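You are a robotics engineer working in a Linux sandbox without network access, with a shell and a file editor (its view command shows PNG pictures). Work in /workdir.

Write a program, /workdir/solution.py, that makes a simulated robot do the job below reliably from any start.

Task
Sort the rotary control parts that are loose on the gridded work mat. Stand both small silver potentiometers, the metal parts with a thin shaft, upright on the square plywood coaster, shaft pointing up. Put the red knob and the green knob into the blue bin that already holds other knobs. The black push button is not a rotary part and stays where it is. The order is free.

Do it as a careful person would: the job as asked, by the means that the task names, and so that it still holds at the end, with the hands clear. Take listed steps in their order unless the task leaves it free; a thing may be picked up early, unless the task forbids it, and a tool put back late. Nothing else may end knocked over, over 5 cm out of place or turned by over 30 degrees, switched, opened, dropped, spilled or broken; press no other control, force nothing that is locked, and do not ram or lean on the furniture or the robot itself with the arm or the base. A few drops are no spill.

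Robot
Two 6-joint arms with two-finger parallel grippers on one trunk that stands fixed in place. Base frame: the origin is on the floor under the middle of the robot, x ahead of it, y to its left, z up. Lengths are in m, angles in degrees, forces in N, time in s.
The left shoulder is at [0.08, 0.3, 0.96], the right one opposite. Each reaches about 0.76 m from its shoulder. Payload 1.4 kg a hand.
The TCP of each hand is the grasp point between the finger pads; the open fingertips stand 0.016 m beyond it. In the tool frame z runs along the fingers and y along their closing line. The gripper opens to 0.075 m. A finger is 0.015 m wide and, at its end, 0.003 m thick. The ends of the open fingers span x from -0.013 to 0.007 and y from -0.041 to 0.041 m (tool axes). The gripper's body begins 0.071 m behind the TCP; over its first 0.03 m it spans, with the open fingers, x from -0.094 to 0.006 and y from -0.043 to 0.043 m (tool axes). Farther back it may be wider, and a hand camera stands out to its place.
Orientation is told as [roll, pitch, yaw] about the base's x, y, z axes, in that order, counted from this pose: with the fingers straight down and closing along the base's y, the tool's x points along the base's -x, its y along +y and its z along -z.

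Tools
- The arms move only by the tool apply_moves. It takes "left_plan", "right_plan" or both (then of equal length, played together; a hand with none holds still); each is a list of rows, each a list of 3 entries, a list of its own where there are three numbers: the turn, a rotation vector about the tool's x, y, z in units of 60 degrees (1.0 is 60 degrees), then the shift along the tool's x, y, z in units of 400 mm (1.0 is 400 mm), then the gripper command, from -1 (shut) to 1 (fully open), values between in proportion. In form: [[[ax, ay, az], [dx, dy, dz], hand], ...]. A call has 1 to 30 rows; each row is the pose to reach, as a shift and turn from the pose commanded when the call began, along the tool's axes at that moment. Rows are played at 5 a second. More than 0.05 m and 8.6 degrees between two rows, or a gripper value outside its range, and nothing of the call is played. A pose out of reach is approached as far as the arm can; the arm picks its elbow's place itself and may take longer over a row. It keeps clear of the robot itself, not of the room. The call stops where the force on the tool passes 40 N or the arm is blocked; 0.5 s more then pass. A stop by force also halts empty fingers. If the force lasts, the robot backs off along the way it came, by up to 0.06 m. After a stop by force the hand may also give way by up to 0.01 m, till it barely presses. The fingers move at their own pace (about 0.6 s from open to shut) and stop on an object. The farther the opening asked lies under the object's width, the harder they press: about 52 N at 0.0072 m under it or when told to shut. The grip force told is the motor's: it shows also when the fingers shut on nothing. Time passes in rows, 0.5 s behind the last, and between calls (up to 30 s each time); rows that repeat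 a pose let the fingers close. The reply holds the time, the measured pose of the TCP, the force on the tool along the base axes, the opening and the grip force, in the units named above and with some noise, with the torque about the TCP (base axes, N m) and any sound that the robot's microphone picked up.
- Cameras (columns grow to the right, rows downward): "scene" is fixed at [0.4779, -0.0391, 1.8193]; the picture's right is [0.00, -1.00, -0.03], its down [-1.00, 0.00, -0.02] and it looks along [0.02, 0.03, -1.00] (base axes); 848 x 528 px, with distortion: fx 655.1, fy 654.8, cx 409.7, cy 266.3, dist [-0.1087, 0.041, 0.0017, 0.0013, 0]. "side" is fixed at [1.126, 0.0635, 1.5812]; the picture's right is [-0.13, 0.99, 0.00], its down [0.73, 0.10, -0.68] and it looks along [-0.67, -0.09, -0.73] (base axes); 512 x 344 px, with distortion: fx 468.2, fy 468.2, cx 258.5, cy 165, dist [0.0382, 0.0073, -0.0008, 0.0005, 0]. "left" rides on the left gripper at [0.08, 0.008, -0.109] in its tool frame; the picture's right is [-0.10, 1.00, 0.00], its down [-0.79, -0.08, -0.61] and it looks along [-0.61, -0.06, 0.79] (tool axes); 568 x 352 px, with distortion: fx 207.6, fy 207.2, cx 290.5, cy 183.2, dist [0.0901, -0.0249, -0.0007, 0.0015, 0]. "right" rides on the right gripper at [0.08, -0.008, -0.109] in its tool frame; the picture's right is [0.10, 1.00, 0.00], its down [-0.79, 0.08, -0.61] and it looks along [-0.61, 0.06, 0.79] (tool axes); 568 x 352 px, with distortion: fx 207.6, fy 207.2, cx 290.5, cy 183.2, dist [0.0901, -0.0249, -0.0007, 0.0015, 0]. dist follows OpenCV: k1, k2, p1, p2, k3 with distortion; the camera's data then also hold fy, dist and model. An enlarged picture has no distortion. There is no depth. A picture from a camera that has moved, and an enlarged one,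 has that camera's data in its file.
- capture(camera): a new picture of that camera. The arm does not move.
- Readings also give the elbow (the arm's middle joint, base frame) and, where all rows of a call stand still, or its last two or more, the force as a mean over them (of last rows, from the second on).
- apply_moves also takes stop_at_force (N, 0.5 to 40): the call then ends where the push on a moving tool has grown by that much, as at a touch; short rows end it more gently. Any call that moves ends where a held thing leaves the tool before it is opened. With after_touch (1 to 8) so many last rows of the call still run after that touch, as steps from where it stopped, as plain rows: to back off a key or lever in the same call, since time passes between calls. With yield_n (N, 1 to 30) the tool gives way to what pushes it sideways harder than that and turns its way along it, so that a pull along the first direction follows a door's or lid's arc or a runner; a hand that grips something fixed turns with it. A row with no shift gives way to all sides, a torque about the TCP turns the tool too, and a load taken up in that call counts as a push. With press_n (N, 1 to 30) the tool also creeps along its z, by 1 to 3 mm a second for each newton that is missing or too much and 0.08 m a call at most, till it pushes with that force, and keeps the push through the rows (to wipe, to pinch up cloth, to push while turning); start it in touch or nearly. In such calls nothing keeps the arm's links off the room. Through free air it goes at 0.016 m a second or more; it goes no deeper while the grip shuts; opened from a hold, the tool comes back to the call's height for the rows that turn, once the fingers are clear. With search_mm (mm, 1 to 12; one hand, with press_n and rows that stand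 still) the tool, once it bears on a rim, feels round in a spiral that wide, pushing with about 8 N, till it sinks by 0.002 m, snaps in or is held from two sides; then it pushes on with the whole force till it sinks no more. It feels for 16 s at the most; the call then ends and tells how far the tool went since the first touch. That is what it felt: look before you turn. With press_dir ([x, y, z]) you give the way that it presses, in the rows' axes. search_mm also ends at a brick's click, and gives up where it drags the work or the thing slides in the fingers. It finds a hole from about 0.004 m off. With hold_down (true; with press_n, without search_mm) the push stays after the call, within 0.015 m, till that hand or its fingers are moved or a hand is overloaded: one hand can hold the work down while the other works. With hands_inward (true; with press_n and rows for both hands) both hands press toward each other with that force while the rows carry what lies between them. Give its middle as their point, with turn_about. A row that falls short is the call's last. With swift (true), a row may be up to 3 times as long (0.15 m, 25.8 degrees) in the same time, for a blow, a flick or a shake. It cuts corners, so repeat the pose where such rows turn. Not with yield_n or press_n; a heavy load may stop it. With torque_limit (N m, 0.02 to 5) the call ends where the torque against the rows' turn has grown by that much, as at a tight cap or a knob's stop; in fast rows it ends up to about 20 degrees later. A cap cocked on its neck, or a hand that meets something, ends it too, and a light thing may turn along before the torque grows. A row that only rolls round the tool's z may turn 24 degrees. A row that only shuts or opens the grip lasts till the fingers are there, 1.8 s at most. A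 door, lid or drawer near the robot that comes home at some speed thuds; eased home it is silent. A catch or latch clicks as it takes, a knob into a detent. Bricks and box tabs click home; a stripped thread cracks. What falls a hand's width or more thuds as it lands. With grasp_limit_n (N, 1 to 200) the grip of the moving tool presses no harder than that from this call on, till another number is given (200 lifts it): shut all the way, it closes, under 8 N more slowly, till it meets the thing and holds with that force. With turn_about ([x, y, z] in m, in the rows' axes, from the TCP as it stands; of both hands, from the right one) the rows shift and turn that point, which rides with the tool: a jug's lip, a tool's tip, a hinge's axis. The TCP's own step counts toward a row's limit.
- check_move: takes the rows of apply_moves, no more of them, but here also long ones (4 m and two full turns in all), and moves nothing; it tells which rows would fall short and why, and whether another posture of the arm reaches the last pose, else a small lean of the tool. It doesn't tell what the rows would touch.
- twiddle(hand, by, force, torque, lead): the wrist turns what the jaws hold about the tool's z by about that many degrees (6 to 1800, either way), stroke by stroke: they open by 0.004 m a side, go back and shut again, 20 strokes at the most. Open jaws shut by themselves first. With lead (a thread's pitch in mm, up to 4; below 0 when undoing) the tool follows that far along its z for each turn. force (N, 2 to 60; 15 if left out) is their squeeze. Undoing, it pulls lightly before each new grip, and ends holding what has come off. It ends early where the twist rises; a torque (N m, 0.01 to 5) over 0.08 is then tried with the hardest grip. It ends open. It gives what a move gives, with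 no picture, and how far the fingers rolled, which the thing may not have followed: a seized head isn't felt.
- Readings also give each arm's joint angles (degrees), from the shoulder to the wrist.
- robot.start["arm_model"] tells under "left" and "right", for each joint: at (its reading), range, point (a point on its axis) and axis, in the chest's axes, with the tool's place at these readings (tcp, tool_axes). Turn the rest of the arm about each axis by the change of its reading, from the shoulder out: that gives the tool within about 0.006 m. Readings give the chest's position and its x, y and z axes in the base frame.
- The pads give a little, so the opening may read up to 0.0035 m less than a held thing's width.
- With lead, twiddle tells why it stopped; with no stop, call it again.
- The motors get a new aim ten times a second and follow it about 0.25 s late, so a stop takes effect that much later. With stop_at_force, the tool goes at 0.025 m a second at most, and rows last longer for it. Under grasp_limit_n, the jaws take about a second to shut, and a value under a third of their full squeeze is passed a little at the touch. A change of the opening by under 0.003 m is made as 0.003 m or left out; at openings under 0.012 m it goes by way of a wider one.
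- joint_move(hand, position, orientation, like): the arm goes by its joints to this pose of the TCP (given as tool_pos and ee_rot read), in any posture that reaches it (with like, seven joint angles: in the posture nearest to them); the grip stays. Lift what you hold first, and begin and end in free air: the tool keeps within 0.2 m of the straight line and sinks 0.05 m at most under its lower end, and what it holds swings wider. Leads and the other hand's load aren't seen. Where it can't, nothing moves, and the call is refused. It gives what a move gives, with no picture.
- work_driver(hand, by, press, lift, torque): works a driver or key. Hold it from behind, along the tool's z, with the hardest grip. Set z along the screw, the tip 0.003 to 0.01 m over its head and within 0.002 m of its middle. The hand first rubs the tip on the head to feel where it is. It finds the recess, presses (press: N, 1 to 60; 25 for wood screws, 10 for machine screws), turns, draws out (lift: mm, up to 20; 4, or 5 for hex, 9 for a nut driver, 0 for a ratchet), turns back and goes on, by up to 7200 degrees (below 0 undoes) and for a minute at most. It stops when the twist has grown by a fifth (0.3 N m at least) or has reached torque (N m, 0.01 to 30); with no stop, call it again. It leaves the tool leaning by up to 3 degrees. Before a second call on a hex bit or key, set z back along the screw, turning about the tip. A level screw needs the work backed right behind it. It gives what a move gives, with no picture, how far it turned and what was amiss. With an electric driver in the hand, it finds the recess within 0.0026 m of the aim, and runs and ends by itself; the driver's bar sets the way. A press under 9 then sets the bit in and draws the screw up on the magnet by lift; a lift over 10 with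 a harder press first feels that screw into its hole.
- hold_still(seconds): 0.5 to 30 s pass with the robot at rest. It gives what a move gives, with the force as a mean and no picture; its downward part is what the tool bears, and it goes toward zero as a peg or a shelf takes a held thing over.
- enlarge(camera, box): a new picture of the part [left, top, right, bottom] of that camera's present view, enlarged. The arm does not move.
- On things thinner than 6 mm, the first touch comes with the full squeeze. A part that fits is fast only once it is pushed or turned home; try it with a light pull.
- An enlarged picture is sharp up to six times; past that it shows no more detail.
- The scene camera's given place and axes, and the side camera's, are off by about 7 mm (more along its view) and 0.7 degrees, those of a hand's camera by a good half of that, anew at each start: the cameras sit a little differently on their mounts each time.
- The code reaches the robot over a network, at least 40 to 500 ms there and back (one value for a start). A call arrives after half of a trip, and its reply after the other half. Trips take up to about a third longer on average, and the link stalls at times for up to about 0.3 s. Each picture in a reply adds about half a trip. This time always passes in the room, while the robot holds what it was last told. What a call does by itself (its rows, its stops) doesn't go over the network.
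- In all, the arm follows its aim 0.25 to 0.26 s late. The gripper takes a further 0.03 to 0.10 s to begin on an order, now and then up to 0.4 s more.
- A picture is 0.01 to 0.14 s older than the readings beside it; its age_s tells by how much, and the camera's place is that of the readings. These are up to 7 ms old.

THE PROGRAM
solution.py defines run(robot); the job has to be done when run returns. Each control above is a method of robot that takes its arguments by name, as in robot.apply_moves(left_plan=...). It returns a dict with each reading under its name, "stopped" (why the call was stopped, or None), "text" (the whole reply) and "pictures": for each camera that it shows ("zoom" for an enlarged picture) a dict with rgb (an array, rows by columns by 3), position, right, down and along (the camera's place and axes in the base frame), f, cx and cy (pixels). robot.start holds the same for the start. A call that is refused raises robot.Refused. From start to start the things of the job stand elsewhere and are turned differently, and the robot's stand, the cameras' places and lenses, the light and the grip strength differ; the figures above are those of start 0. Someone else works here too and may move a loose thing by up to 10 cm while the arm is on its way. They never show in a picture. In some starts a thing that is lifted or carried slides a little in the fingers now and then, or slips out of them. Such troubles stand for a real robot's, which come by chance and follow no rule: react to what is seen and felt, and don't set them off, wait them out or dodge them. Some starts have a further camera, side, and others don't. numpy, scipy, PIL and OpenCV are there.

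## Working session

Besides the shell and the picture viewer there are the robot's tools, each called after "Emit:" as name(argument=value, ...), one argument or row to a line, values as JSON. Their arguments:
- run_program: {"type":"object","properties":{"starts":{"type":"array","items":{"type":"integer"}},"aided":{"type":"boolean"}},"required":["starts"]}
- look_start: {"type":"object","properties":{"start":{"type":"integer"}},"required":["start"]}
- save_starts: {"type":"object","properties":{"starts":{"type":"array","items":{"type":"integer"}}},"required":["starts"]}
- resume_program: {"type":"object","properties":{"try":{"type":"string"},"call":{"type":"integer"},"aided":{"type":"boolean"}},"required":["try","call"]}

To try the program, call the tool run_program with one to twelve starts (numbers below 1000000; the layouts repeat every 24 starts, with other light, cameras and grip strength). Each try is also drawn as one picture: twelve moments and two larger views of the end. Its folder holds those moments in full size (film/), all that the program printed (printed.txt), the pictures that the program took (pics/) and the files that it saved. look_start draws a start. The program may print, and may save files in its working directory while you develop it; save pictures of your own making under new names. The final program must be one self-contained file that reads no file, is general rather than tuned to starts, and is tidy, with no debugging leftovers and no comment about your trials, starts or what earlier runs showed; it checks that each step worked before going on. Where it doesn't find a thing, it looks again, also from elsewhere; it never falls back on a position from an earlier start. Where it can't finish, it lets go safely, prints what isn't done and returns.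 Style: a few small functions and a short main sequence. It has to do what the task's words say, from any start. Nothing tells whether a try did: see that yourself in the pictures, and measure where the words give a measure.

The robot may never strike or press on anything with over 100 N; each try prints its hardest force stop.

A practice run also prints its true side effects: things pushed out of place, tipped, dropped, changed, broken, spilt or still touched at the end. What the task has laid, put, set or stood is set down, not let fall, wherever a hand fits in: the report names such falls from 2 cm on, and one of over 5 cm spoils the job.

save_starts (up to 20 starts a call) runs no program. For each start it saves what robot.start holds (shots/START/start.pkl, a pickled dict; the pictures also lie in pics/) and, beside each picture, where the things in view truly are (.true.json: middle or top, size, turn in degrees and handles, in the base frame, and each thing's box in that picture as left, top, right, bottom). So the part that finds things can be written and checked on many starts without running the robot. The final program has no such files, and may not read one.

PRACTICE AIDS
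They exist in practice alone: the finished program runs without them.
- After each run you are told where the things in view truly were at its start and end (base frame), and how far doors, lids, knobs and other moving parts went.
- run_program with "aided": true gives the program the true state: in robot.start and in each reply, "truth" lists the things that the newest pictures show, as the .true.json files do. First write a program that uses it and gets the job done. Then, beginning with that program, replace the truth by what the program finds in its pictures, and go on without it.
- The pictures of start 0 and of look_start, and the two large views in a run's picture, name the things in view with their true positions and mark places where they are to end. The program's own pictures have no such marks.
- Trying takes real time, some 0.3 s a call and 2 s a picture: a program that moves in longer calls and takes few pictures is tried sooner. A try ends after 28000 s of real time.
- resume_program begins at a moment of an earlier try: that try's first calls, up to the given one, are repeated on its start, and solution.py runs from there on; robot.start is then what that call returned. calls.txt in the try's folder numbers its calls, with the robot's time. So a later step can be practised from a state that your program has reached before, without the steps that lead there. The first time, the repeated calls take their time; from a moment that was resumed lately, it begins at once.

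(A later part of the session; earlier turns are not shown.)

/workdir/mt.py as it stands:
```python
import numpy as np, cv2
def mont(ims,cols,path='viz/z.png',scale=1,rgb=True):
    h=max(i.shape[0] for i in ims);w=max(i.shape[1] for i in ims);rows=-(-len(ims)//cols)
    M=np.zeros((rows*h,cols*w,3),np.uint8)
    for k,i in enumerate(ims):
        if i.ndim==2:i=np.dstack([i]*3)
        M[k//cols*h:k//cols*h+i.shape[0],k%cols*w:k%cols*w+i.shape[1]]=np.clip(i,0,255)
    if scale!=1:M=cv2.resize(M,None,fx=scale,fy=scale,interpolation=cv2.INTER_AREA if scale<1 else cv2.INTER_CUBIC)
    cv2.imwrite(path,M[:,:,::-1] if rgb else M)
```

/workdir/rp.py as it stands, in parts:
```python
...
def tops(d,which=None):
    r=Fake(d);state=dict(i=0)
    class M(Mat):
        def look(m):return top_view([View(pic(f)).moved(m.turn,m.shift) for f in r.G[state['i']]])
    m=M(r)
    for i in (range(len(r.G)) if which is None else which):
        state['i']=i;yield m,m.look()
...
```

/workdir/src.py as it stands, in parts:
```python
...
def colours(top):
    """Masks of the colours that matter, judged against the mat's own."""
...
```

```bash
cd /workdir && sed -n 330,720p src.py
```

```text
        base = BIN_FLOOR + KNOB_HEIGHT * (pos[0] < things['bin'].pos[0] + BIN_STOCK + 0.005)
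    return top.on_mat(top.project(pos + height * UP), base + height) + base * UP


def find_bin(top, masks, things):
    """The bin is put where its outline has the extents of the largest blue area, then laid on the edges."""
    labels, count = ndi.label(ndi.binary_opening(masks['blue'], iterations=2))
    if not count:
        return
    hull = cv2.convexHull(np.argwhere(labels == np.bincount(labels[labels > 0]).argmax())[:, ::-1].astype(np.float32))[:, 0]
    ways = ring(1, 0)[:, :2].T

    def miss(pose):
        corners = SHAPES['bin'][0] @ spin(pose[2]).T + [*pose[:2], MAT]
        return (top.project(corners) @ ways).max(0) - (hull @ ways).max(0)

    x, y, yaw = least_squares(miss, [*top.on_mat(hull.mean(0), 0.045)[:2], 0], loss='cauchy', f_scale=3, x_scale=[1, 1, 500]).x
    tray, fit = match(top, Thing('bin', 'bin', np.array([x, y, MAT]), yaw), 0.008, 3)
    LOG('   bin', tray.pos, round(tray.yaw, 1), np.median(np.abs(miss([x, y, yaw]))).round(1), round(fit, 2))  # DEV
    if fit > 0.35 and np.median(np.abs(miss([x, y, yaw]))) < 8:
        yield tray


def find_coaster(top, masks, things):
    for pos, cover in spots(top, masks['wood'], 0.042, 0.066, COASTER_TOP):
        coaster, fit = match(top, Thing('coaster', 'coaster', pos, 0), 0.012, 45)
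        LOG('   coaster', coaster.pos, round(coaster.yaw), round(cover, 2), round(fit, 2))  # DEV
        if cover > 0.5 and fit > 0.35:
            yield coaster


def find_knobs(top, masks, things):
    for colour in ('red', 'green'):
        for pos, cover in spots(top, masks[colour], 0.013, 0.017, 0.009):
            knob, fit = match(top, Thing(colour + ' knob', 'knob', grounded(top, pos, 0.009, things), 0), 0.007)
            LOG('  ', colour, knob.pos, round(cover, 2), round(fit, 2))  # DEV
            if cover > 0.2 and fit > 0.22:
                yield knob


def uncovered(top, things, apart_from=None):
    """A mask of what the things leave free in a top view."""
    mask = np.zeros(top.rgb.shape[:2], np.uint8)
    for thing in things:
        corners = top.project(np.vstack(SHAPES[thing.kind]) @ spin(thing.yaw).T + thing.pos)
        if thing.kind != apart_from:
            cv2.fillConvexPoly(mask, cv2.convexHull(corners.astype(np.int32)), 1)
    return ndi.maximum_filter(mask, 9) == 0


def find_pots(top, masks, things):
    """A potentiometer is a silver disc: on the mat with a brown tab, on the bright coaster with sharp edges."""
    places, free, likely = top.on_mat(top.pixels(), 0.007), uncovered(top, things.values()), []
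    for pos, cover in spots(top, masks['silver'] * free, 0.008, 0.0115, 0.007, 5):
        tab = (masks['brown'] & free & (np.linalg.norm(places - pos, axis=2) < 0.017)).sum() * PIXEL ** 2
        likely.append((pos, cover / 2 + min(tab / 8e-5, 0.5), 0.33))
    if 'coaster' in things:
        busy = masks['busy'] & within(things['coaster'], places, 0.004) & uncovered(top, things.values(), 'coaster')
        for pos, cover in spots(top, masks['silver'] * ndi.maximum_filter(busy, 9), 0.008, 0.018, 0.012, 2):
            likely.append((pos + COASTER_TOP * UP, cover, 0.22))
    found = [(*match(top, Thing('pot', 'pot', pos, 0), 0.009), evidence, needed) for pos, evidence, needed in likely if evidence > 0.6]
    LOG('   pots', [(*t.pos.round(4), round(e, 2), round(float(f), 2)) for t, f, e, _ in found])  # DEV
    return [pot for pot, fit, evidence, needed in sorted(found, key=lambda f: -f[1] - f[2]) if fit > needed]


def find_fallen(top, masks, things):
    """A potentiometer on its side is a silver T that was not there at the first look."""
    if POTS[1] in things:
        return
    silver, scores = np.clip(masks['silver'], 0, 1) * masks['new'] * uncovered(top, things.values(), 'coaster'), []
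    for yaw in range(0, 360, 10):
        x, y = np.tensordot(spin(yaw)[:2, :2].T, np.mgrid[33:-34:-1, 33:-34:-1] * PIXEL * 1000, 1)
        shaft, body = (abs(x - 11) < 7) & (abs(y) < 2), (abs(x) < 2.5) & (abs(y) < 7)
        beside = (abs(x - 15) < 7) & (abs(y) < 8) & ((abs(y) > 4.5) | (x > 20.5)) | (abs(x + 10) < 1.5) & (abs(y) < 7)
        kernel = (shaft / shaft.sum() + body / body.sum()) / 2 - beside / beside.sum()
        scores.append(cv2.filter2D(silver.astype(np.float32), -1, kernel))
    best, yaws = np.max(scores, axis=0), 10 * np.argmax(scores, axis=0)
    for _ in POTS:
        _, score, _, (u, v) = cv2.minMaxLoc(best)
        cv2.circle(best, (u, v), 40, 0, -1)
        LOG('   fallen', top.on_mat((u, v), 0.009), yaws[v, u], round(score, 2))  # DEV
        if score > 0.35:
            yield Thing('pot', 'fallen', grounded(top, top.on_mat((u, v), 0.009), 0.009, things), yaws[v, u])


def find_button(top, masks, things):
    """The button may look as grey as the mat, so it is told by its edges, which run in circles."""
    gy, gx = np.gradient(np.log(cv2.GaussianBlur(top.rgb.mean(2), (0, 0), 0.8) + 15))
    edges = (gx + 1j * gy) ** 2 / (gx ** 2 + gy ** 2 + 0.02 ** 2)
    offsets = (np.arange(-24, 25) + 1j * np.arange(-24, 25)[:, None]) * PIXEL
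    band = (abs(abs(offsets) - 0.012) < 0.003) * np.exp(2j * np.angle(offsets))
    scores = (cv2.filter2D(edges.real, -1, band.real) + cv2.filter2D(edges.imag, -1, band.imag)) / abs(band).sum()
    _, score, _, uv = cv2.minMaxLoc(scores * masks['bench'] * uncovered(top, things.values()))
    button, fit = match(top, Thing('button', 'button', top.on_mat(uv, 0.018), 0), 0.003)
    LOG('   button', button.pos, [round(score, 2), round(float(fit), 2)])  # DEV
    if score > 0.45 and fit > 0.33:
        yield button


def find_things(top, mat, things):
    """Add what a top view shows to the things that are known already."""
    masks, places = colours(top), top.on_mat(top.pixels())
    masks['bench'], masks['new'] = mat.covers(places, -0.008), mat.changes(top)
    for colour, margin in (('wood', 0), ('brown', -0.008), ('silver', -0.025)):
        masks[colour] = masks[colour] * mat.covers(places, margin)
    for finder in (find_bin, find_coaster, find_knobs, find_pots, find_fallen, find_button):
        for thing in finder(top, masks, things):
            name = thing.name if thing.name != 'pot' else POTS[POTS[0] in things]
            things.setdefault(name, thing._replace(name=name))
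    return things


# Arms

LINKS = np.array([0.264, 0.2522, 0.074])          # upper arm, forearm, wrist
REACH = 0.5152                                    # of the first two, with the elbow still a little bent
HAND = np.array([0.0437, 0, 0.1665])              # from the wrist to the TCP, tool axes
DOWN = np.diag([-1.0, 1, -1])
LIMITS = np.radians([[-90, -80, 9, -71, -80, -110], [90, 110, 155, 99, 80, 110]])
FRICTION = np.radians([[-0.18, -1.1, -0.6, -0.25, -0.2, -0.2], [0.18, 0.8, 0.45, 0.3, 0.2, 0.2]])   # lag, each way
RUN_UP = np.radians([0, -4, 3.5, -1, 0, 0])       # a little way up and back, with every pitch joint taking part
FULL_OPENING = 0.075


def attitude(yaw, tilt):
    """The tool's axes with level jaws and the fingers tilted forward."""
    return Rot.from_euler('ZY', np.stack(np.broadcast_arrays(yaw, -tilt), -1), degrees=True).as_matrix() @ DOWN


def turn_between(a, b):
    """Rotation vectors from a to b, in a's axes."""
    return Rot.from_matrix(np.swapaxes(a, -1, -2) @ b).as_rotvec()


def backed_off(pos, rot, lift):
    """A place above pos, drawn back a little so that it stays in reach."""
    return pos + lift * (UP - 0.4 * np.cross(rot[..., 1], UP))


def reachable(q):
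    return ((q > LIMITS[0]) & (q < LIMITS[1])).all(-1)


class Arm:
    """One arm. Its joint angles q are as the motors read them; its poses are the true ones over the mat."""

    def __init__(self, robot, hand):
        self.robot, self.hand = robot, hand
        self.side = 1 if hand == 'left' else -1
        self.shoulder = np.array(robot.start['chest position']) + [0.06, 0.3 * self.side, 0]
        self.camera = np.array([0.08, 0.008 * self.side, -0.109])
        self.error, self.overshoot, self.sightings = np.zeros(9), np.zeros(3), []
        self.opening = FULL_OPENING
        self.read(robot.start)
        self.reset()

    def forward(self, q):
        pitch = q[..., 1:4].cumsum(-1)
        reach = 0.02 + np.sin(pitch) @ LINKS
        wrist = np.stack([reach * np.cos(q[..., 0]), reach * np.sin(q[..., 0]), np.cos(pitch) @ LINKS], -1)
        rot = (Rot.from_euler('ZYX', np.stack([q[..., 0], pitch[..., 2] - np.pi, q[..., 4]], -1))
               * Rot.from_rotvec(q[..., 5:] * UP)).as_matrix() @ DOWN
        return self.shoulder + wrist + rot @ HAND, rot

    def inverse(self, pos, rot):
        """The joint angles for a pose; if it is too far, for the nearest one at its height."""
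        x, y, z = (pos - rot @ HAND - self.shoulder).T
        yaw = np.arctan2(y, x)
        pitch, roll, twist = (Rot.from_rotvec(-yaw[..., None] * UP) * Rot.from_matrix(rot @ DOWN)).as_euler('YXZ').T
        out, up = np.hypot(x, y) - 0.02 + LINKS[2] * np.sin(pitch), z + LINKS[2] * np.cos(pitch)
        out = np.minimum(out, np.sqrt(np.maximum(REACH ** 2 - up ** 2, 0)))
        bend = np.arccos(np.clip((out ** 2 + up ** 2 - LINKS[:2] @ LINKS[:2]) / (2 * LINKS[:2].prod()), -1, 1))
        upper = np.arctan2(out, up) - np.arctan2(LINKS[1] * np.sin(bend), LINKS[0] + LINKS[1] * np.cos(bend))
        return np.stack([yaw, upper, bend, pitch + np.pi - upper - bend, roll, twist], -1)

    def pose(self, q=None):
        pos, rot = self.forward((self.q if q is None else q) + self.error[:6])
        return pos + self.error[6:], rot

    def joints(self, pos, rot):
        return self.inverse(pos - self.error[6:], rot) - self.error[:6]

    def read(self, reply):
        self.reply = reply  # DEV
        self.width = reply[self.hand + '_gripper_width']
        self.reading = (np.array(reply[self.hand + '_tool_pos']),
                        Rot.from_euler('xyz', reply[self.hand + '_ee_rot'], degrees=True).as_matrix() @ DOWN)
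        self.q = self.inverse(*self.reading)

    def reset(self):
        """Command the pose that the arm is in, so that the commanded pose is known."""
        self.aim = pos, rot = self.reading
        angles = Rot.from_matrix(rot @ DOWN).as_euler('xyz', degrees=True)
        with suppress(self.robot.Refused):
            self.read(self.robot.joint_move(hand=self.hand, position=pos.tolist(), orientation=angles.tolist()))

    def play(self, turns, shifts, **options):
        grip = 2 * self.opening / FULL_OPENING - 1
        rows = [[(np.degrees(turn) / 60).tolist(), (shift / 0.4).tolist(), grip] for turn, shift in zip(turns, shifts)]
        try:
            reply = self.robot.apply_moves(**{self.hand + '_plan': rows}, **options)
        except self.robot.Refused as refusal:
            self.reset()
            raise Trouble(f'a move was refused: {refusal}') from refusal
        self.read(reply)
        if reply['stopped']:
            LOG(reply['text'][:600])  # DEV
            self.reset()
            raise Trouble(f"the {self.hand} arm was stopped: {reply['stopped']}")

    def follow(self, path):
        for first in range(0, len(path), 30):
            pos, rot = self.forward(path[first:first + 30])
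            (from_pos, from_rot), self.aim = self.aim, (pos[-1], rot[-1])
            self.play(turn_between(from_rot, rot), (pos - from_pos) @ from_rot)

    def move(self, goal, step=0.02):
        """Go straight in the joints, each one led by as much as its friction makes it lag."""
        rows = int(np.abs(goal - self.q) @ [0.5, 0.35, 0.2, 0.15, 0.15, 0.15] / step) + 2
        self.follow(np.r_[np.linspace(self.q, goal, rows), [goal]] + np.where(goal > self.q, FRICTION[1], FRICTION[0]))
        miss = self.pose()[0] - self.pose(goal)[0]
        LOG('    move', rows, 'to', self.pose(goal)[0], 'err', (miss * 1e3).round(1), 'bend', round(np.degrees(self.q[2])), 'F', self.reply[self.hand + '_contact_force'], 'w', self.width, 't', self.reply['t'])  # DEV
        if np.linalg.norm(miss) > 0.025:
            self.reset()
            raise Trouble(f'the {self.hand} arm is held back')

    def descend(self, pos, rot):
        """Come down to a pose, allowing for how the last descents missed. Gives this one's miss."""
        self.move(self.joints(pos - self.overshoot, rot), 0.008)
        return self.pose()[0] - pos

    def settle(self, pos, rot, slack=(0.003, 0.003, 0.002)):
        """Come down to a pose in free air, anew if it is missed: the joints land true only from one side."""
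        for attempt in range(6):
            if attempt:
                self.move(self.joints(pos, rot) + RUN_UP, 0.008)
            miss = self.descend(pos, rot)
            self.overshoot = np.clip(self.overshoot + miss / 2, -0.005, 0.005)
            if (np.abs(miss) < np.multiply(slack, 1 + attempt / 10)).all():
                return True
        return False

    def sink(self, depth):
        """Go on down after a descent, by the shoulder alone, so that no joint has to reverse."""
        q = self.inverse(*self.aim)
        q[1] += depth / np.linalg.norm((self.aim[0] - self.shoulder)[:2])
        self.follow(np.tile(q, (3, 1)))

    def grip(self, opening):
        self.opening = opening
        self.play(np.zeros((6, 3)), np.zeros((6, 3)), grasp_limit_n=30)
        LOG('    grip', opening, 'w', self.width, self.reply[self.hand + '_grip_force'], 'at', self.pose()[0], 'F', self.reply[self.hand + '_contact_force'])  # DEV

    def look(self, box=None):
        """A picture from the hand, or a part of it enlarged, with the camera where it is reckoned to be."""
        reply = self.robot.enlarge(camera=self.hand, box=box) if box else self.robot.capture(camera=self.hand)
        view = View(reply['pictures']['zoom' if box else self.hand])
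        pos, rot = self.pose()
        return view.moved(rot @ self.reading[1].T, pos + rot @ self.camera - view.pos)

    def find_camera(self):
        """Measure where the camera sits on the hand, from the outlines of the open fingers."""
        view = self.look([205, 125, 375, 230])
        pos, rot = self.pose()
        fingers = [(FINGER_EDGE + [0, self.width / 2, 0]) * [1, side, 1] @ rot.T + pos for side in (-1, 1)]
        tips = np.array([finger[3] for finger in fingers])
        square, offset = np.mgrid[-20:21, -20:21].reshape(2, -1).T / 20 @ view.axes[:2], np.zeros(3)
        for span, gap in ((0.012, 3), (0.002, 1.5), (0.001, 1.5)):
            shifts, scores = zip(*[best_shift(view, *trace(view, f + offset), span * square, gap) for f in fingers])
            seen = view.project(tips + offset + shifts)
            fit = least_squares(lambda shift: (view.project(tips + shift) - seen).ravel(), offset)
            offset = fit.x
        LOG('    fingers', (offset @ rot * 1e3).round(1), np.array(scores).round(2), np.abs(fit.fun).max())  # DEV
        if min(scores) < 0.12 or np.abs(fit.fun).max() > 4 or np.linalg.norm(offset) > 0.025:
            raise Trouble('the fingers are not clear in the picture')
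        self.camera = self.camera - offset @ rot

    def locate(self, mat, landmarks):
        """Find the hand's true pose on the grid; landmarks tell which cell it is over. Gives the picture."""
        view = self.look()
        pos, rot = self.pose()

        def usable(points):
            rays = (points - view.pos) @ rot
            at_fingers = self.camera - rays * 0.073 / np.minimum(rays[:, :1], -1e-6)
            hidden = (at_fingers[:, 2] < 0.022) & (np.abs(at_fingers[:, 1]) < 0.075)
            return mat.covers(points, -0.005) & ~hidden & (np.linalg.norm(rays, axis=1) < min(0.35, 5 * (view.pos[2] - MAT)))

        turn, place = fit_grid(view, usable)
        shift = place + np.r_[mat.crossing, 0] - view.pos
        shift[:2] = (shift[:2] + PITCH / 2) % PITCH - PITCH / 2
        view.moved(turn, shift)
        cells, clear = cells_off(view, landmarks)
        if not clear and not self.sightings:
            raise Trouble('the things are not clear in the picture')
        view.moved(np.eye(3), -cells * clear)
        self.sightings.append((self.q, view.pos - turn @ rot @ self.camera, turn @ rot))
        self.fit_error()
        LOG('    locate: camera', (shift * 1e3).round(1), 'tcp', ((self.sightings[-1][1] - pos) * 1e3).round(1), 'dq', np.degrees(self.error[:6]).round(1), (self.error[6:] * 1e3).round(1))  # DEV
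        return view

    def fit_error(self):
        """Offsets of the joints and of the base that explain the sightings, above all the last."""
        q, pos, rot = map(np.array, zip(*self.sightings))
        weights = np.r_[np.ones(len(q) - 1) / np.sqrt(len(q)), 20][:, None]

        def miss(error):
            reckoned = self.forward(q + error[:6])
            misses = np.c_[(reckoned[0] + error[6:] - pos) / 0.003, turn_between(rot, reckoned[1]) / 0.015]
            return np.r_[(weights * misses).ravel(), error[:6] / 0.03, error[6:] / 0.008]

        self.error = least_squares(miss, self.error).x


def cells_off(view, landmarks):
    """By how many whole cells of the grid the things appear shifted in a view, and whether that is clear."""
    shifts = np.mgrid[-2:3, -2:3, 0:1].reshape(3, -1).T * [*PITCH, 0]
    outlines = [silhouette(view, thing) for thing in landmarks if view.inset(view.project(thing.pos)) > 10]
    scores = np.array([sum(best_shift(view, *outline, shift[None], 1.5)[1] for outline in outlines) for shift in shifts])
    LOG('    cell', shifts[scores.argmax()], len(outlines), np.sort(scores)[::-1][:3].round(2))  # DEV
    return shifts[scores.argmax()], scores.max() > np.sort(scores)[-2] + 0.4


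# Planning

Hold = namedtuple('Hold', 'low opening loose radius widths stiffness')
HOLDS = {'pot': Hold(0.0115, 0.026, 0.024, 0.0085, (0.002, 0.009), 4),
         'fallen': Hold(0.0015, 0.046, 0.036, 0.0085, (0.002, 0.028), 8),
         'knob': Hold(0.0015, 0.042, 0.035, 0.0135, (0.009, 0.031), 15)}
HOVER = 0.03
LOOKOUTS = (0.2, 0.08, 0.32)
YAWS, TILTS = np.arange(-60, 61, 6), np.arange(0, 63, 2)
Job = namedtuple('Job', 'cost arm thing target spot pick place')


def block(*spans, step=0.01):
    """Points along the edges of a box."""
    points = np.stack(np.meshgrid(*[np.linspace(a, b, int((b - a) / step) + 2) for a, b in spans]), -1).reshape(-1, 3)
    return points[((points == points.min(0)) | (points == points.max(0))).sum(1) > 1]


def hand_points(side, opening):
    """Points on the fingers, the gripper's body and the camera with its stalk, in tool axes."""
    z = np.arange(0.016, -0.07, -0.007)
    thickness = np.interp(z, [-0.044, -0.015, 0.016], [0.025, 0.010, 0.003])
    back = np.interp(z, [-0.05, -0.035, 0.016], [-0.094, -0.058, -0.007])
    fingers = [np.c_[0.007 + a * (back - 0.007), s * (opening / 2 + b * thickness), z]
               for a, b in ((0, 0), (0, 1), (0.5, 1), (1, 1)) for s in (-1, 1)]
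    camera = block(*[(-0.011, 0.011)] * 3, step=0.02) @ Rot.from_euler('y', 0.66).as_matrix() + [0.089, 0.009 * side, -0.121]
    return np.vstack([*fingers, camera, block((-0.094, 0.007), (-0.047, 0.047), (-0.086, -0.066), step=0.012),
                      block((-0.075, -0.013), (-0.031, 0.031), (-0.22, -0.09), step=0.03),
                      block((-0.015, 0.08), (0.004 * side - 0.004, 0.004 * side + 0.004), (-0.129, -0.119), step=0.012)])


def distance(thing, points):
    """How far points are from a thing."""
    x, y, z = np.moveaxis((points - thing.pos) @ spin(thing.yaw), -1, 0)
    if thing.kind == 'bin':
        ahead, across = np.abs(x) - 0.0935, np.abs(y) - 0.0635
        walls = np.abs(np.maximum(x - 0.0935, across)) - 0.0015, np.maximum(z - 0.09, 0.68 * (z - 0.14 - 1.07 * x))
        solids = [(np.maximum(walls[0], ahead - 0.0015), walls[1]),
                  (np.maximum(np.abs(x + 0.0935), across) - 0.0015, z - 0.043),
                  (np.maximum(x - BIN_STOCK, np.maximum(ahead, across)), z - BIN_FLOOR - KNOB_HEIGHT)]
    elif thing.kind == 'coaster':
        solids = [(np.maximum(np.abs(x), np.abs(y)) - 0.045, z - COASTER_TOP)]
    else:
        corners = np.vstack(SHAPES[thing.kind])
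        solids = [(np.hypot(x, y) - corners[:, 0].max(), z - corners[:, 2].max())]
    return np.min([np.hypot(np.maximum(beside, 0), np.maximum(above, 0)) for beside, above in solids], axis=0)


def clearance(pos, rot, body, things):
    """The least distance of the hand from the things, and of all but its fingertips from the mat, for each pose."""
    points = pos[:, None] + body @ np.swapaxes(rot, 1, 2)
    least = np.minimum((points[:, body[:, 2] < -0.05, 2] - MAT).min(1), 0.03)
    for thing in things:
        size = np.abs(np.vstack(SHAPES[thing.kind])).max(0) + 0.03
        near = (np.abs(points - thing.pos) < size * [1.3, 1.3, 1]).all(-1)
        np.minimum.at(least, np.nonzero(near)[0], distance(thing, points[near]))
    return least


def risk(gap):
    return np.where(gap > 0.002, (0.012 / np.maximum(gap, 0.002)) ** 2, np.inf)


def grasp_pose(spot, yaw, tilt, low):
    """The pose with the pads' ends astride a spot and the fingers' lowest corner that high above it."""
    rot, slope = attitude(yaw, tilt), np.radians(tilt)[..., None]
    return spot + UP * (low + 0.006 * (np.cos(slope) + np.abs(np.sin(slope)))) - rot @ [0.001, 0, 0.010], rot
```

```bash
cd /workdir && sed -n 720,1060p src.py; cat rp.py
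```

```text
def stance_costs(arm, spots, low, opening, things, tilts=TILTS, yaws=YAWS):
    """How awkward it is to bring the hand down, by spot, tilt and yaw."""
    i, tilt, yaw = [a.ravel() for a in np.meshgrid(np.arange(len(spots)), tilts, yaws, indexing='ij')]
    pos, rot = grasp_pose(spots[i], yaw, tilt, low)
    q = arm.joints(pos, rot)
    ok = reachable(q) & reachable(arm.joints(backed_off(pos, rot, HOVER), rot))
    _, _, bend, _, roll, twist = np.degrees(q[ok]).T
    costs = np.full(len(i), np.inf)
    costs[ok] = (18 / (bend - 5)) ** 2 + (roll / 40) ** 2 + (twist / 70) ** 2 + ((tilt[ok] - 25) / 50) ** 2
    body = hand_points(arm.side, opening)
    things = [thing for thing in things if not (thing.kind == 'coaster' and within(thing, spots).all())]
    for part in np.array_split(np.flatnonzero(ok), ok.sum() // 1000 + 1):
        gaps = [clearance(backed_off(pos[part], rot[part], lift), rot[part], body, things) for lift in (0, HOVER)]
        costs[part] += risk(np.minimum(*gaps))
    return costs.reshape(len(spots), len(tilts), len(yaws))


def coaster_spots(coaster, things):
    offsets = np.mgrid[-3:4, -3:4, 0:1].reshape(3, -1).T * 0.01
    spots = coaster.pos + offsets @ spin(coaster.yaw).T + COASTER_TOP * UP
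    free = np.all([np.linalg.norm(spots - thing.pos, axis=1) > 0.032 for thing in things if thing is not coaster], axis=0)
    return spots[free], (np.abs(offsets[free]).max(1) / 0.025) ** 4


def bin_spots(tray, things):
    """Spots on the bin's floor or just over it, and as a last choice on the knobs that it holds."""
    offsets = [(BIN_STOCK + x, y, BIN_FLOOR + drop, (drop / 0.007) ** 2) for x in (0.019, 0.03, 0.055)
               for y in (-0.022, -0.011, 0, 0.011, 0.022) for drop in (0, 0.007, 0.014)]
    offsets += [(BIN_STOCK - x, y, BIN_FLOOR + KNOB_HEIGHT + drop, 22 + (drop / 0.007) ** 2) for x in (0.016, 0.033)
                for y in (-0.03, -0.018, 0, 0.018, 0.03) for drop in (0.002, 0.008, 0.014)]
    spots, costs = tray.pos + np.array(offsets)[:, :3] @ spin(tray.yaw).T, np.array(offsets)[:, 3]
    for knob in (thing for thing in things if thing.kind == 'knob'):
        costs = costs + np.where(np.linalg.norm((spots - knob.pos)[:, :2], axis=1) < 0.031,
                                 np.where(spots[:, 2] < knob.pos[2] + KNOB_HEIGHT, np.inf, 22), 0)
    return spots[np.isfinite(costs)], costs[np.isfinite(costs)]


def free_spots(mat, things, half_width):
    """Spots on the near part of the mat, away from its edge and from all things."""
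    spots = np.mgrid[0.5:0.66:0.025, -half_width:half_width + 0.01:0.03, MAT:1].reshape(3, -1).T
    return spots[mat.covers(spots, 0.02) & (np.min([distance(thing, spots) for thing in things], axis=0) > 0.03)]


def placings(arm, hold, spots, extra, things):
    """The costs of setting a thing down, by spot, tilt at picking and tilt at placing; and the best yaws."""
    costs = stance_costs(arm, spots, hold.low, hold.loose, things)
    return (costs.min(2) + extra[:, None])[:, None] + ((TILTS[:, None] - TILTS) / hold.stiffness) ** 2, YAWS[costs.argmin(2)]


def leave_room(spots, costs):
    """The costs, raised for the spots that make it harder to put a second thing beside."""
    apart = np.linalg.norm((spots[:, None] - spots)[..., :2], axis=2) > 0.035
    second = np.minimum(np.where(apart, costs.min((1, 2)), np.inf).min(1), 200)
    return costs + (second - second.min())[:, None, None]


def best_job(arm, thing, things, target, spots, costs, place_yaws):
    """The least awkward way for one arm to bring a thing to one of the spots."""
    hold = HOLDS[thing.kind]
    picks = stance_costs(arm, thing.pos[None], hold.low, hold.opening, things)[0]
    pick, pick_yaws = picks.min(1), YAWS[picks.argmin(1)]
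    k, i, j = np.unravel_index((costs + pick[:, None]).argmin(), costs.shape)
    lean = hold.radius * abs(np.sin(np.radians(TILTS[i] - TILTS[j])))
    LOG('     ', arm.hand, thing.name, 'cost', pick[i], costs[k, i, j], (pick_yaws[i], TILTS[i]), (place_yaws[k, j], TILTS[j]), spots[k] - (target.pos if target else 0))  # DEV
    return Job(pick[i] + costs[k, i, j], arm, thing, target, spots[k], grasp_pose(thing.pos, pick_yaws[i], TILTS[i], hold.low),
               grasp_pose(spots[k], place_yaws[k, j], TILTS[j], hold.low + lean))


def righting_job(arm, thing, things, spots):
    """Tip a fallen potentiometer up, so that it finds its base; failing that, lay it with its shaft to the robot."""
    hold, tilts, yaws = HOLDS[thing.kind], np.arange(-24, 57, 8), np.arange(-120, 121, 10)
    tilt, yaw = [a.ravel() for a in np.meshgrid(tilts, yaws, indexing='ij')]
    picks = stance_costs(arm, thing.pos[None], hold.low, hold.opening, things, tilts, yaws).ravel()
    places = stance_costs(arm, spots, hold.low, hold.loose, things, tilts, yaws).reshape(len(spots), -1)
    held = spin(thing.yaw) @ [0.98, 0, -0.2] @ attitude(yaw, tilt)
    ahead, _, up = np.einsum('jab,ib->aij', attitude(yaw, tilt), held)
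    outcomes = np.where(up > 0.8, 40 * (1 - up), 150 + 50 * ahead + ((tilt[:, None] - tilt) / hold.stiffness) ** 2)
    costs = (picks + 30 * np.sin(np.radians(2 * (yaw - thing.yaw))) ** 2)[:, None] + places.min(0) + outcomes
    i, j = np.unravel_index(costs.argmin(), costs.shape)
    spot = spots[places[:, j].argmin()]
    LOG('      righting', arm.hand, thing.yaw, 'pick', picks[i], (yaw[i], tilt[i]), 'place', places[:, j].min(), (yaw[j], tilt[j]), spot, 'up', up[i, j], ahead[i, j])  # DEV
    return Job(costs[i, j], arm, thing, None, spot, grasp_pose(thing.pos, yaw[i], tilt[i], hold.low),
               grasp_pose(spot, yaw[j], tilt[j], hold.low + 0.001))


def jobs_for(thing, things, arms, mat):
    """Ways to sort a thing: straight to its place, or to a spot where it can be taken anew, by either arm."""
    hold, target = HOLDS[thing.kind], things[TARGETS[thing.kind]]
    others = [other for other in things.values() if other is not thing]
    if thing.kind == 'fallen':
        return [righting_job(arm, thing, others, free_spots(mat, others, 0.33)) for arm in arms]
    spots, extra = (coaster_spots if thing.kind == 'pot' else bin_spots)(target, others)
    first = not any(other.kind == thing.kind and within(target, other.pos) for other in others)
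    jobs, finishes = [], []
    for arm in arms:
        costs, yaws = placings(arm, hold, spots, extra, others)
        costs = leave_room(spots, costs) if first else costs
        jobs.append(best_job(arm, thing, others, target, spots, costs, yaws))
        finishes.append(costs.min((0, 2)))
    stops = free_spots(mat, others, 0.09)
    if len(stops) and min(job.cost for job in jobs) > np.min(finishes) + 7:
        onward = np.min([(stance_costs(arm, stops, hold.low, hold.opening, others).min(2) + finish).min(1)
                         for arm, finish in zip(arms, finishes)], axis=0)
        jobs += [best_job(arm, thing, others, None, stops, *placings(arm, hold, stops, onward + 4, others)) for arm in arms]
    return jobs


def route(arm, goal, things, load=()):
    """Joint angles to pass through on the way to a goal: clear of the things; with a load, low and over the mat."""
    body = np.vstack([hand_points(arm.side, max(arm.opening, arm.width)), *load])
    nearest = min(arm.pose()[0][0], arm.pose(goal)[0][0])

    def detours(q):
        pos, rot = arm.pose(q)
        inward = np.r_[np.cos(q[0]), np.sin(q[0]), 0]
        ways = [arm.joints(backed_off(pos, rot, lift) - back * inward, rot)
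                for lift in (0, 0.02, 0.045, 0.075) for back in (0, 0.05, 0.12) if lift or back]
        return [q] + [way for way in ways if reachable(way)]

    def cost(a, b):
        pos, rot = arm.pose(np.linspace(a, b, int(np.abs(b - a).max() / 0.035) + 2))
        gaps = np.minimum(clearance(pos, rot, body, things), pos[:, 2] - MAT - 0.012)
        exposure = 40 * (pos[:, 2] - MAT) + 200 * np.maximum(nearest - pos[:, 0], 0)
        toll = (0.015 / np.maximum(gaps, 0.001)) ** 3 + 1 + len(load) * exposure
        return toll[1:] @ np.linalg.norm(np.diff(pos, axis=0), axis=1)

    starts, ends = [[(cost(q, way), way) for way in detours(q)] for q in (arm.q, goal)]
    total, a, b = min(((c + cost(a, b) + d, a, b) for c, a in starts for d, b in ends), key=lambda way: way[0])
    LOG('    route cost', total, 'via', arm.pose(a)[0], arm.pose(b)[0])  # DEV
    return [q for q in (a, b) if q is not arm.q and q is not goal] + [goal]


# Doing the job

def travel(arm, pos, rot, things, load=()):
    for q in route(arm, arm.joints(pos, rot), things, load):
        arm.move(q)


def rise(arm, pos, rot):
    arm.move(arm.joints(backed_off(pos, rot, HOVER), rot), 0.008)


def park(arm, things):
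    """Take the hand out of the scene camera's view; by a higher way if it is stopped."""
    pose = np.array([0.30, 0.38 * arm.side, 0.94]), attitude(12 * arm.side, 10)
    try:
        travel(arm, *pose, things)
    except Trouble:
        rise(arm, *arm.pose())
        travel(arm, *pose, things)
    arm.reset()


def lookout(arm, mat, y):
    """A pose above all things from which the hand's camera overlooks the mat."""
    return np.array([mat.edges[0, 0] + 0.015, y * arm.side, 0.945]), attitude(np.degrees(y - 0.3) * arm.side, 30)


def calibrate(arm, mat, things):
    """Find the hand's camera on the hand and the hand over the mat. Tells whether that worked."""
    for y in LOOKOUTS:
        try:
            travel(arm, *lookout(arm, mat, y), things)
            arm.find_camera()
            arm.locate(mat, things)
            break
        except Trouble as trouble:
            print(f'Looking again: {trouble}.')
    park(arm, things)
    return bool(arm.sightings)


def search(arm, y, mat, things):
    """Look for the missing things with a hand's camera."""
    try:
        travel(arm, *lookout(arm, mat, y), things.values())
        find_things(scan(arm.locate(mat, things.values()), arm.look), mat, things)
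    except Trouble as trouble:
        print(f'Looking again: {trouble}.')
    park(arm, things.values())


def survey(mat, arms, stowed=()):
    """All things by name: from above, else from the hands. Knobs stowed behind the bin's wall count as seen."""
    things = find_things(mat.look(), mat, {})
    for knob in stowed:
        things.setdefault(knob.name, knob)
    for y, arm in product(LOOKOUTS, arms):
        if any(name not in things for name in NAMES):
            LOG('SEARCH for', [name for name in NAMES if name not in things])  # DEV
            search(arm, y, mat, things)
    return things


def unsorted(things):
    """The names of the things that are not seen in their places."""
    return [name for name, target in zip(POTS + KNOBS, ('coaster', 'coaster', 'bin', 'bin'))
            if name not in things or target not in things or things[name].kind == 'fallen'
            or not within(things[target], things[name].pos, 0.008)]


def confirm(view, thing):
    """By how much the hand's camera sees a thing shifted, provided that it still is about where it was."""
    seen, fit = match(view, thing, 0.006)
    LOG('    confirm', thing.name, round(fit, 2), ((seen.pos - thing.pos) * 1e3).round(1))  # DEV
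    if fit < 0.2 and thing.kind != 'fallen':
        raise Trouble(f'the {thing.name} is not where it should be')
    return (seen.pos - thing.pos) * (fit > 0.3)


def holds(arm, thing):
    narrowest, widest = HOLDS[thing.kind].widths
    return arm.opening == 0 and narrowest < arm.width < widest


def check_hold(arm, thing):
    if not holds(arm, thing):
        raise Trouble(f'the {thing.name} is not in the fingers')


def pick_up(job, mat, things):
    arm, thing, (pos, rot) = job.arm, job.thing, job.pick
    arm.opening = HOLDS[thing.kind].opening
    travel(arm, backed_off(pos, rot, HOVER), rot, things.values())
    pos = pos + confirm(arm.locate(mat, things.values()), thing)
    if not arm.settle(pos, rot):
        raise Trouble(f'the {arm.hand} hand does not settle')
    arm.grip(0)
    check_hold(arm, thing)
    rise(arm, pos, rot)
    check_hold(arm, thing)


def carry(job, pos, rot, things):
    load = (np.vstack(SHAPES[job.thing.kind])[::3] + job.thing.pos - job.pick[0]) @ job.pick[1]
    travel(job.arm, pos, rot, [thing for thing in things.values() if thing is not job.thing], [load])
    check_hold(job.arm, job.thing)


def bring(job, mat, things):
    """Carry the thing over its spot, with a look at its target. Deep in the bin the grid is out of sight."""
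    pos, rot = job.place
    hover = backed_off(pos, rot, HOVER)
    if job.target and job.target.kind == 'bin':
        back = (pos[0] - job.target.pos[0] + 0.06) * np.cross(rot[:, 1], UP)
        carry(job, np.r_[(pos - back)[:2], max(hover[2], MAT + 0.075)], rot, things)
        confirm(job.arm.locate(mat, things.values()), job.target)
        carry(job, hover, rot, things)
    else:
        carry(job, hover, rot, things)
        view = job.arm.locate(mat, things.values())
        if job.target:
            confirm(view, job.target)


def set_down(arm, thing, pos, rot):
    """Lower the held thing till it stands, let go and rise."""
    arm.settle(backed_off(pos, rot, 0.012), rot, (0.004, 0.004, 0.006))
    miss = arm.descend(pos - 0.001 * UP, rot)
    if miss[2] > 0.0025:
        arm.sink(min(miss[2] - 0.001, 0.004))
    LOG('    set down', ((arm.pose()[0] - pos) * 1e3).round(1))  # DEV
    check_hold(arm, thing)
    arm.grip(HOLDS[thing.kind].loose)
    rise(arm, pos, rot)


def back_out(job, things):
    """After a mishap: put back what is still held, and get the hand clear."""
    arm, (pos, rot) = job.arm, job.pick
    if holds(arm, job.thing):
        with suppress(Trouble):
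            carry(job, backed_off(pos, rot, HOVER), rot, things)
            set_down(arm, job.thing, pos, rot)
    arm.grip(HOLDS[job.thing.kind].loose)
    if arm.pose()[0][2] < MAT + 0.045:
        rise(arm, *arm.pose())


def transfer(job, mat, things):
    """Do a job. Tells whether the thing was let go at its spot."""
    try:
        pick_up(job, mat, things)
        bring(job, mat, things)
        set_down(job.arm, job.thing, *job.place)
        job.arm.look()  # DEV
        return True
    except Trouble as trouble:
        print(f'Looking again: {trouble}.')
        back_out(job, things)
        return False


def next_job(things, arms, mat):
    ready = [things[name] for name in unsorted(things) if name in things and TARGETS[things[name].kind] in things]
    jobs = [job for thing in ready for job in jobs_for(thing, things, arms, mat) if np.isfinite(job.cost)]
    return min(jobs, key=lambda job: job.cost, default=None)


def run(robot):
    things, stowed = {}, []
    try:
        arms = [Arm(robot, hand) for hand in ('left', 'right')]
        for arm in arms:
            park(arm, [])
        mat = Mat(robot)
        things = find_things(mat.first, mat, {})
        arms = [arm for arm in arms if calibrate(arm, mat, things.values())]
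        things = survey(mat, arms)
        for _ in range(16):
            job = arms and next_job(things, arms, mat)
            if not job:
                break
            LOG('JOB', job.arm.hand, job.thing.name, job.thing.pos, '->', job.spot, job.cost)  # DEV
            if transfer(job, mat, things) and job.target is things.get('bin'):
                stowed.append(job.thing._replace(pos=job.spot))
            park(job.arm, things.values())
            things = survey(mat, arms, stowed)
    except (Trouble, robot.Refused) as trouble:
        print(f'Giving up: {trouble}.')
    print('Not in place: ' + ', '.join(unsorted(things)) if unsorted(things) else 'All four parts are in their places.')
    LOG(' ' * 3000)  # DEV
"""replay saved pictures"""
import glob,json,os,pickle,cv2,numpy as np,src
from src import *
L=pickle.load(open('/workdir/layouts.pkl','rb'))
def pic(f):
    j=json.load(open(f[:-4]+'.json'));j['rgb']=cv2.imread(f)[:,:,::-1];return j
def groups(d):
    """scene surveys: lists of files"""
    G=[];first=None
    for f in sorted(glob.glob(d+'/pics/*_zoom.png'),key=lambda f:int(os.path.basename(f).split('_')[0])):
        j=json.load(open(f[:-4]+'.json'))
        if j['position'][2]<1.4:continue
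        key=(j['cx'],j['cy'])
        if first is None:first=key
        if key==first:G.append([])
        G[-1].append(f)
    return G
class Fake:
    def __init__(s,d):s.start=dict(pictures=dict(scene=pic(d+'/pics/000_scene.png')));s.G=groups(d)
def tops(d,which=None):
    r=Fake(d);state=dict(i=0)
    class M(Mat):
        def look(m):return top_view([View(pic(f)).moved(m.turn,m.shift) for f in r.G[state['i']]])
    m=M(r)
    for i in (range(len(r.G)) if which is None else which):
        state['i']=i;yield m,m.look()
def start_of(d):return int(d.rstrip('/').split('start')[-1])
def fin(st):
    d,top=pickle.load(open(f'/workdir/viz/fin/{st}.pkl','rb'));m=Mat.__new__(Mat);m.__dict__.update(d);top.rgb=top.rgb.astype(np.float32);return m,top
def fins():return sorted(int(os.path.basename(f)[:-4]) for f in glob.glob('/workdir/viz/fin/*.pkl'))
def crop(v,p,r,k,things=()):
    u,w=v.project(p).astype(int);im=cv2.resize(np.pad(v.rgb,((r,r),(r,r),(0,0)))[w:w+2*r,u:u+2*r],None,fx=k,fy=k,interpolation=cv2.INTER_CUBIC)
    for t in things:
        for q in ((v.project(silhouette(v,t)[0])-[u-r,w-r]+.5)*k-.5).round().astype(int):cv2.circle(im,(int(q[0]),int(q[1])),0,(255,0,0),-1)
    return im
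def lay(k):
    d,top=pickle.load(open(f'/workdir/viz/lay/{k}.pkl','rb'));m=Mat.__new__(Mat);m.__dict__.update(d);top.rgb=top.rgb.astype(np.float32);return m,top
def first(k):
    d,top=pickle.load(open(f'/workdir/viz/first/{k}.pkl','rb'));m=Mat.__new__(Mat);m.__dict__.update(d);top.rgb=top.rgb.astype(np.float32);return m,top
```

```bash
cd /workdir && ls runs | tail -15 && cat > t20.py <<'E'
from rp import *
from mt import mont
ims=[]
for st in (245,251):
    d=glob.glob(f'runs/023*start{st}')[0]
    for m,top in tops(d,[0]):
        M=colours(top)
        ims.append(top.rgb.copy())
        im=top.rgb.copy()*0.5; im[M['blue']]=(0,0,255); im[M['mat']]=(0,120,0)
        ims.append(im)
mont(ims,2,scale=0.5,rgb=True)
E
python t20.py
```

```text
021_start121
021_start133
022_start144
023_start240
023_start243
023_start244
023_start245
023_start246
023_start250
023_start251
023_start252
023_start258
023_start260
023_start262
023_start263
    grid [2685  979] 0.99 turn [-0.36 -0.69 -0.55] h 1.039
mat edges [ 0.51   -0.2904  0.9504  0.5914] crossing [ 0.1869 -0.0271]
    grid [2767  624] 0.98 turn [ 1.12  0.35 -0.05] h 1.0079
mat edges [ 0.698  -0.5656  0.9371  0.2453] crossing [0.5612 0.0584]
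```

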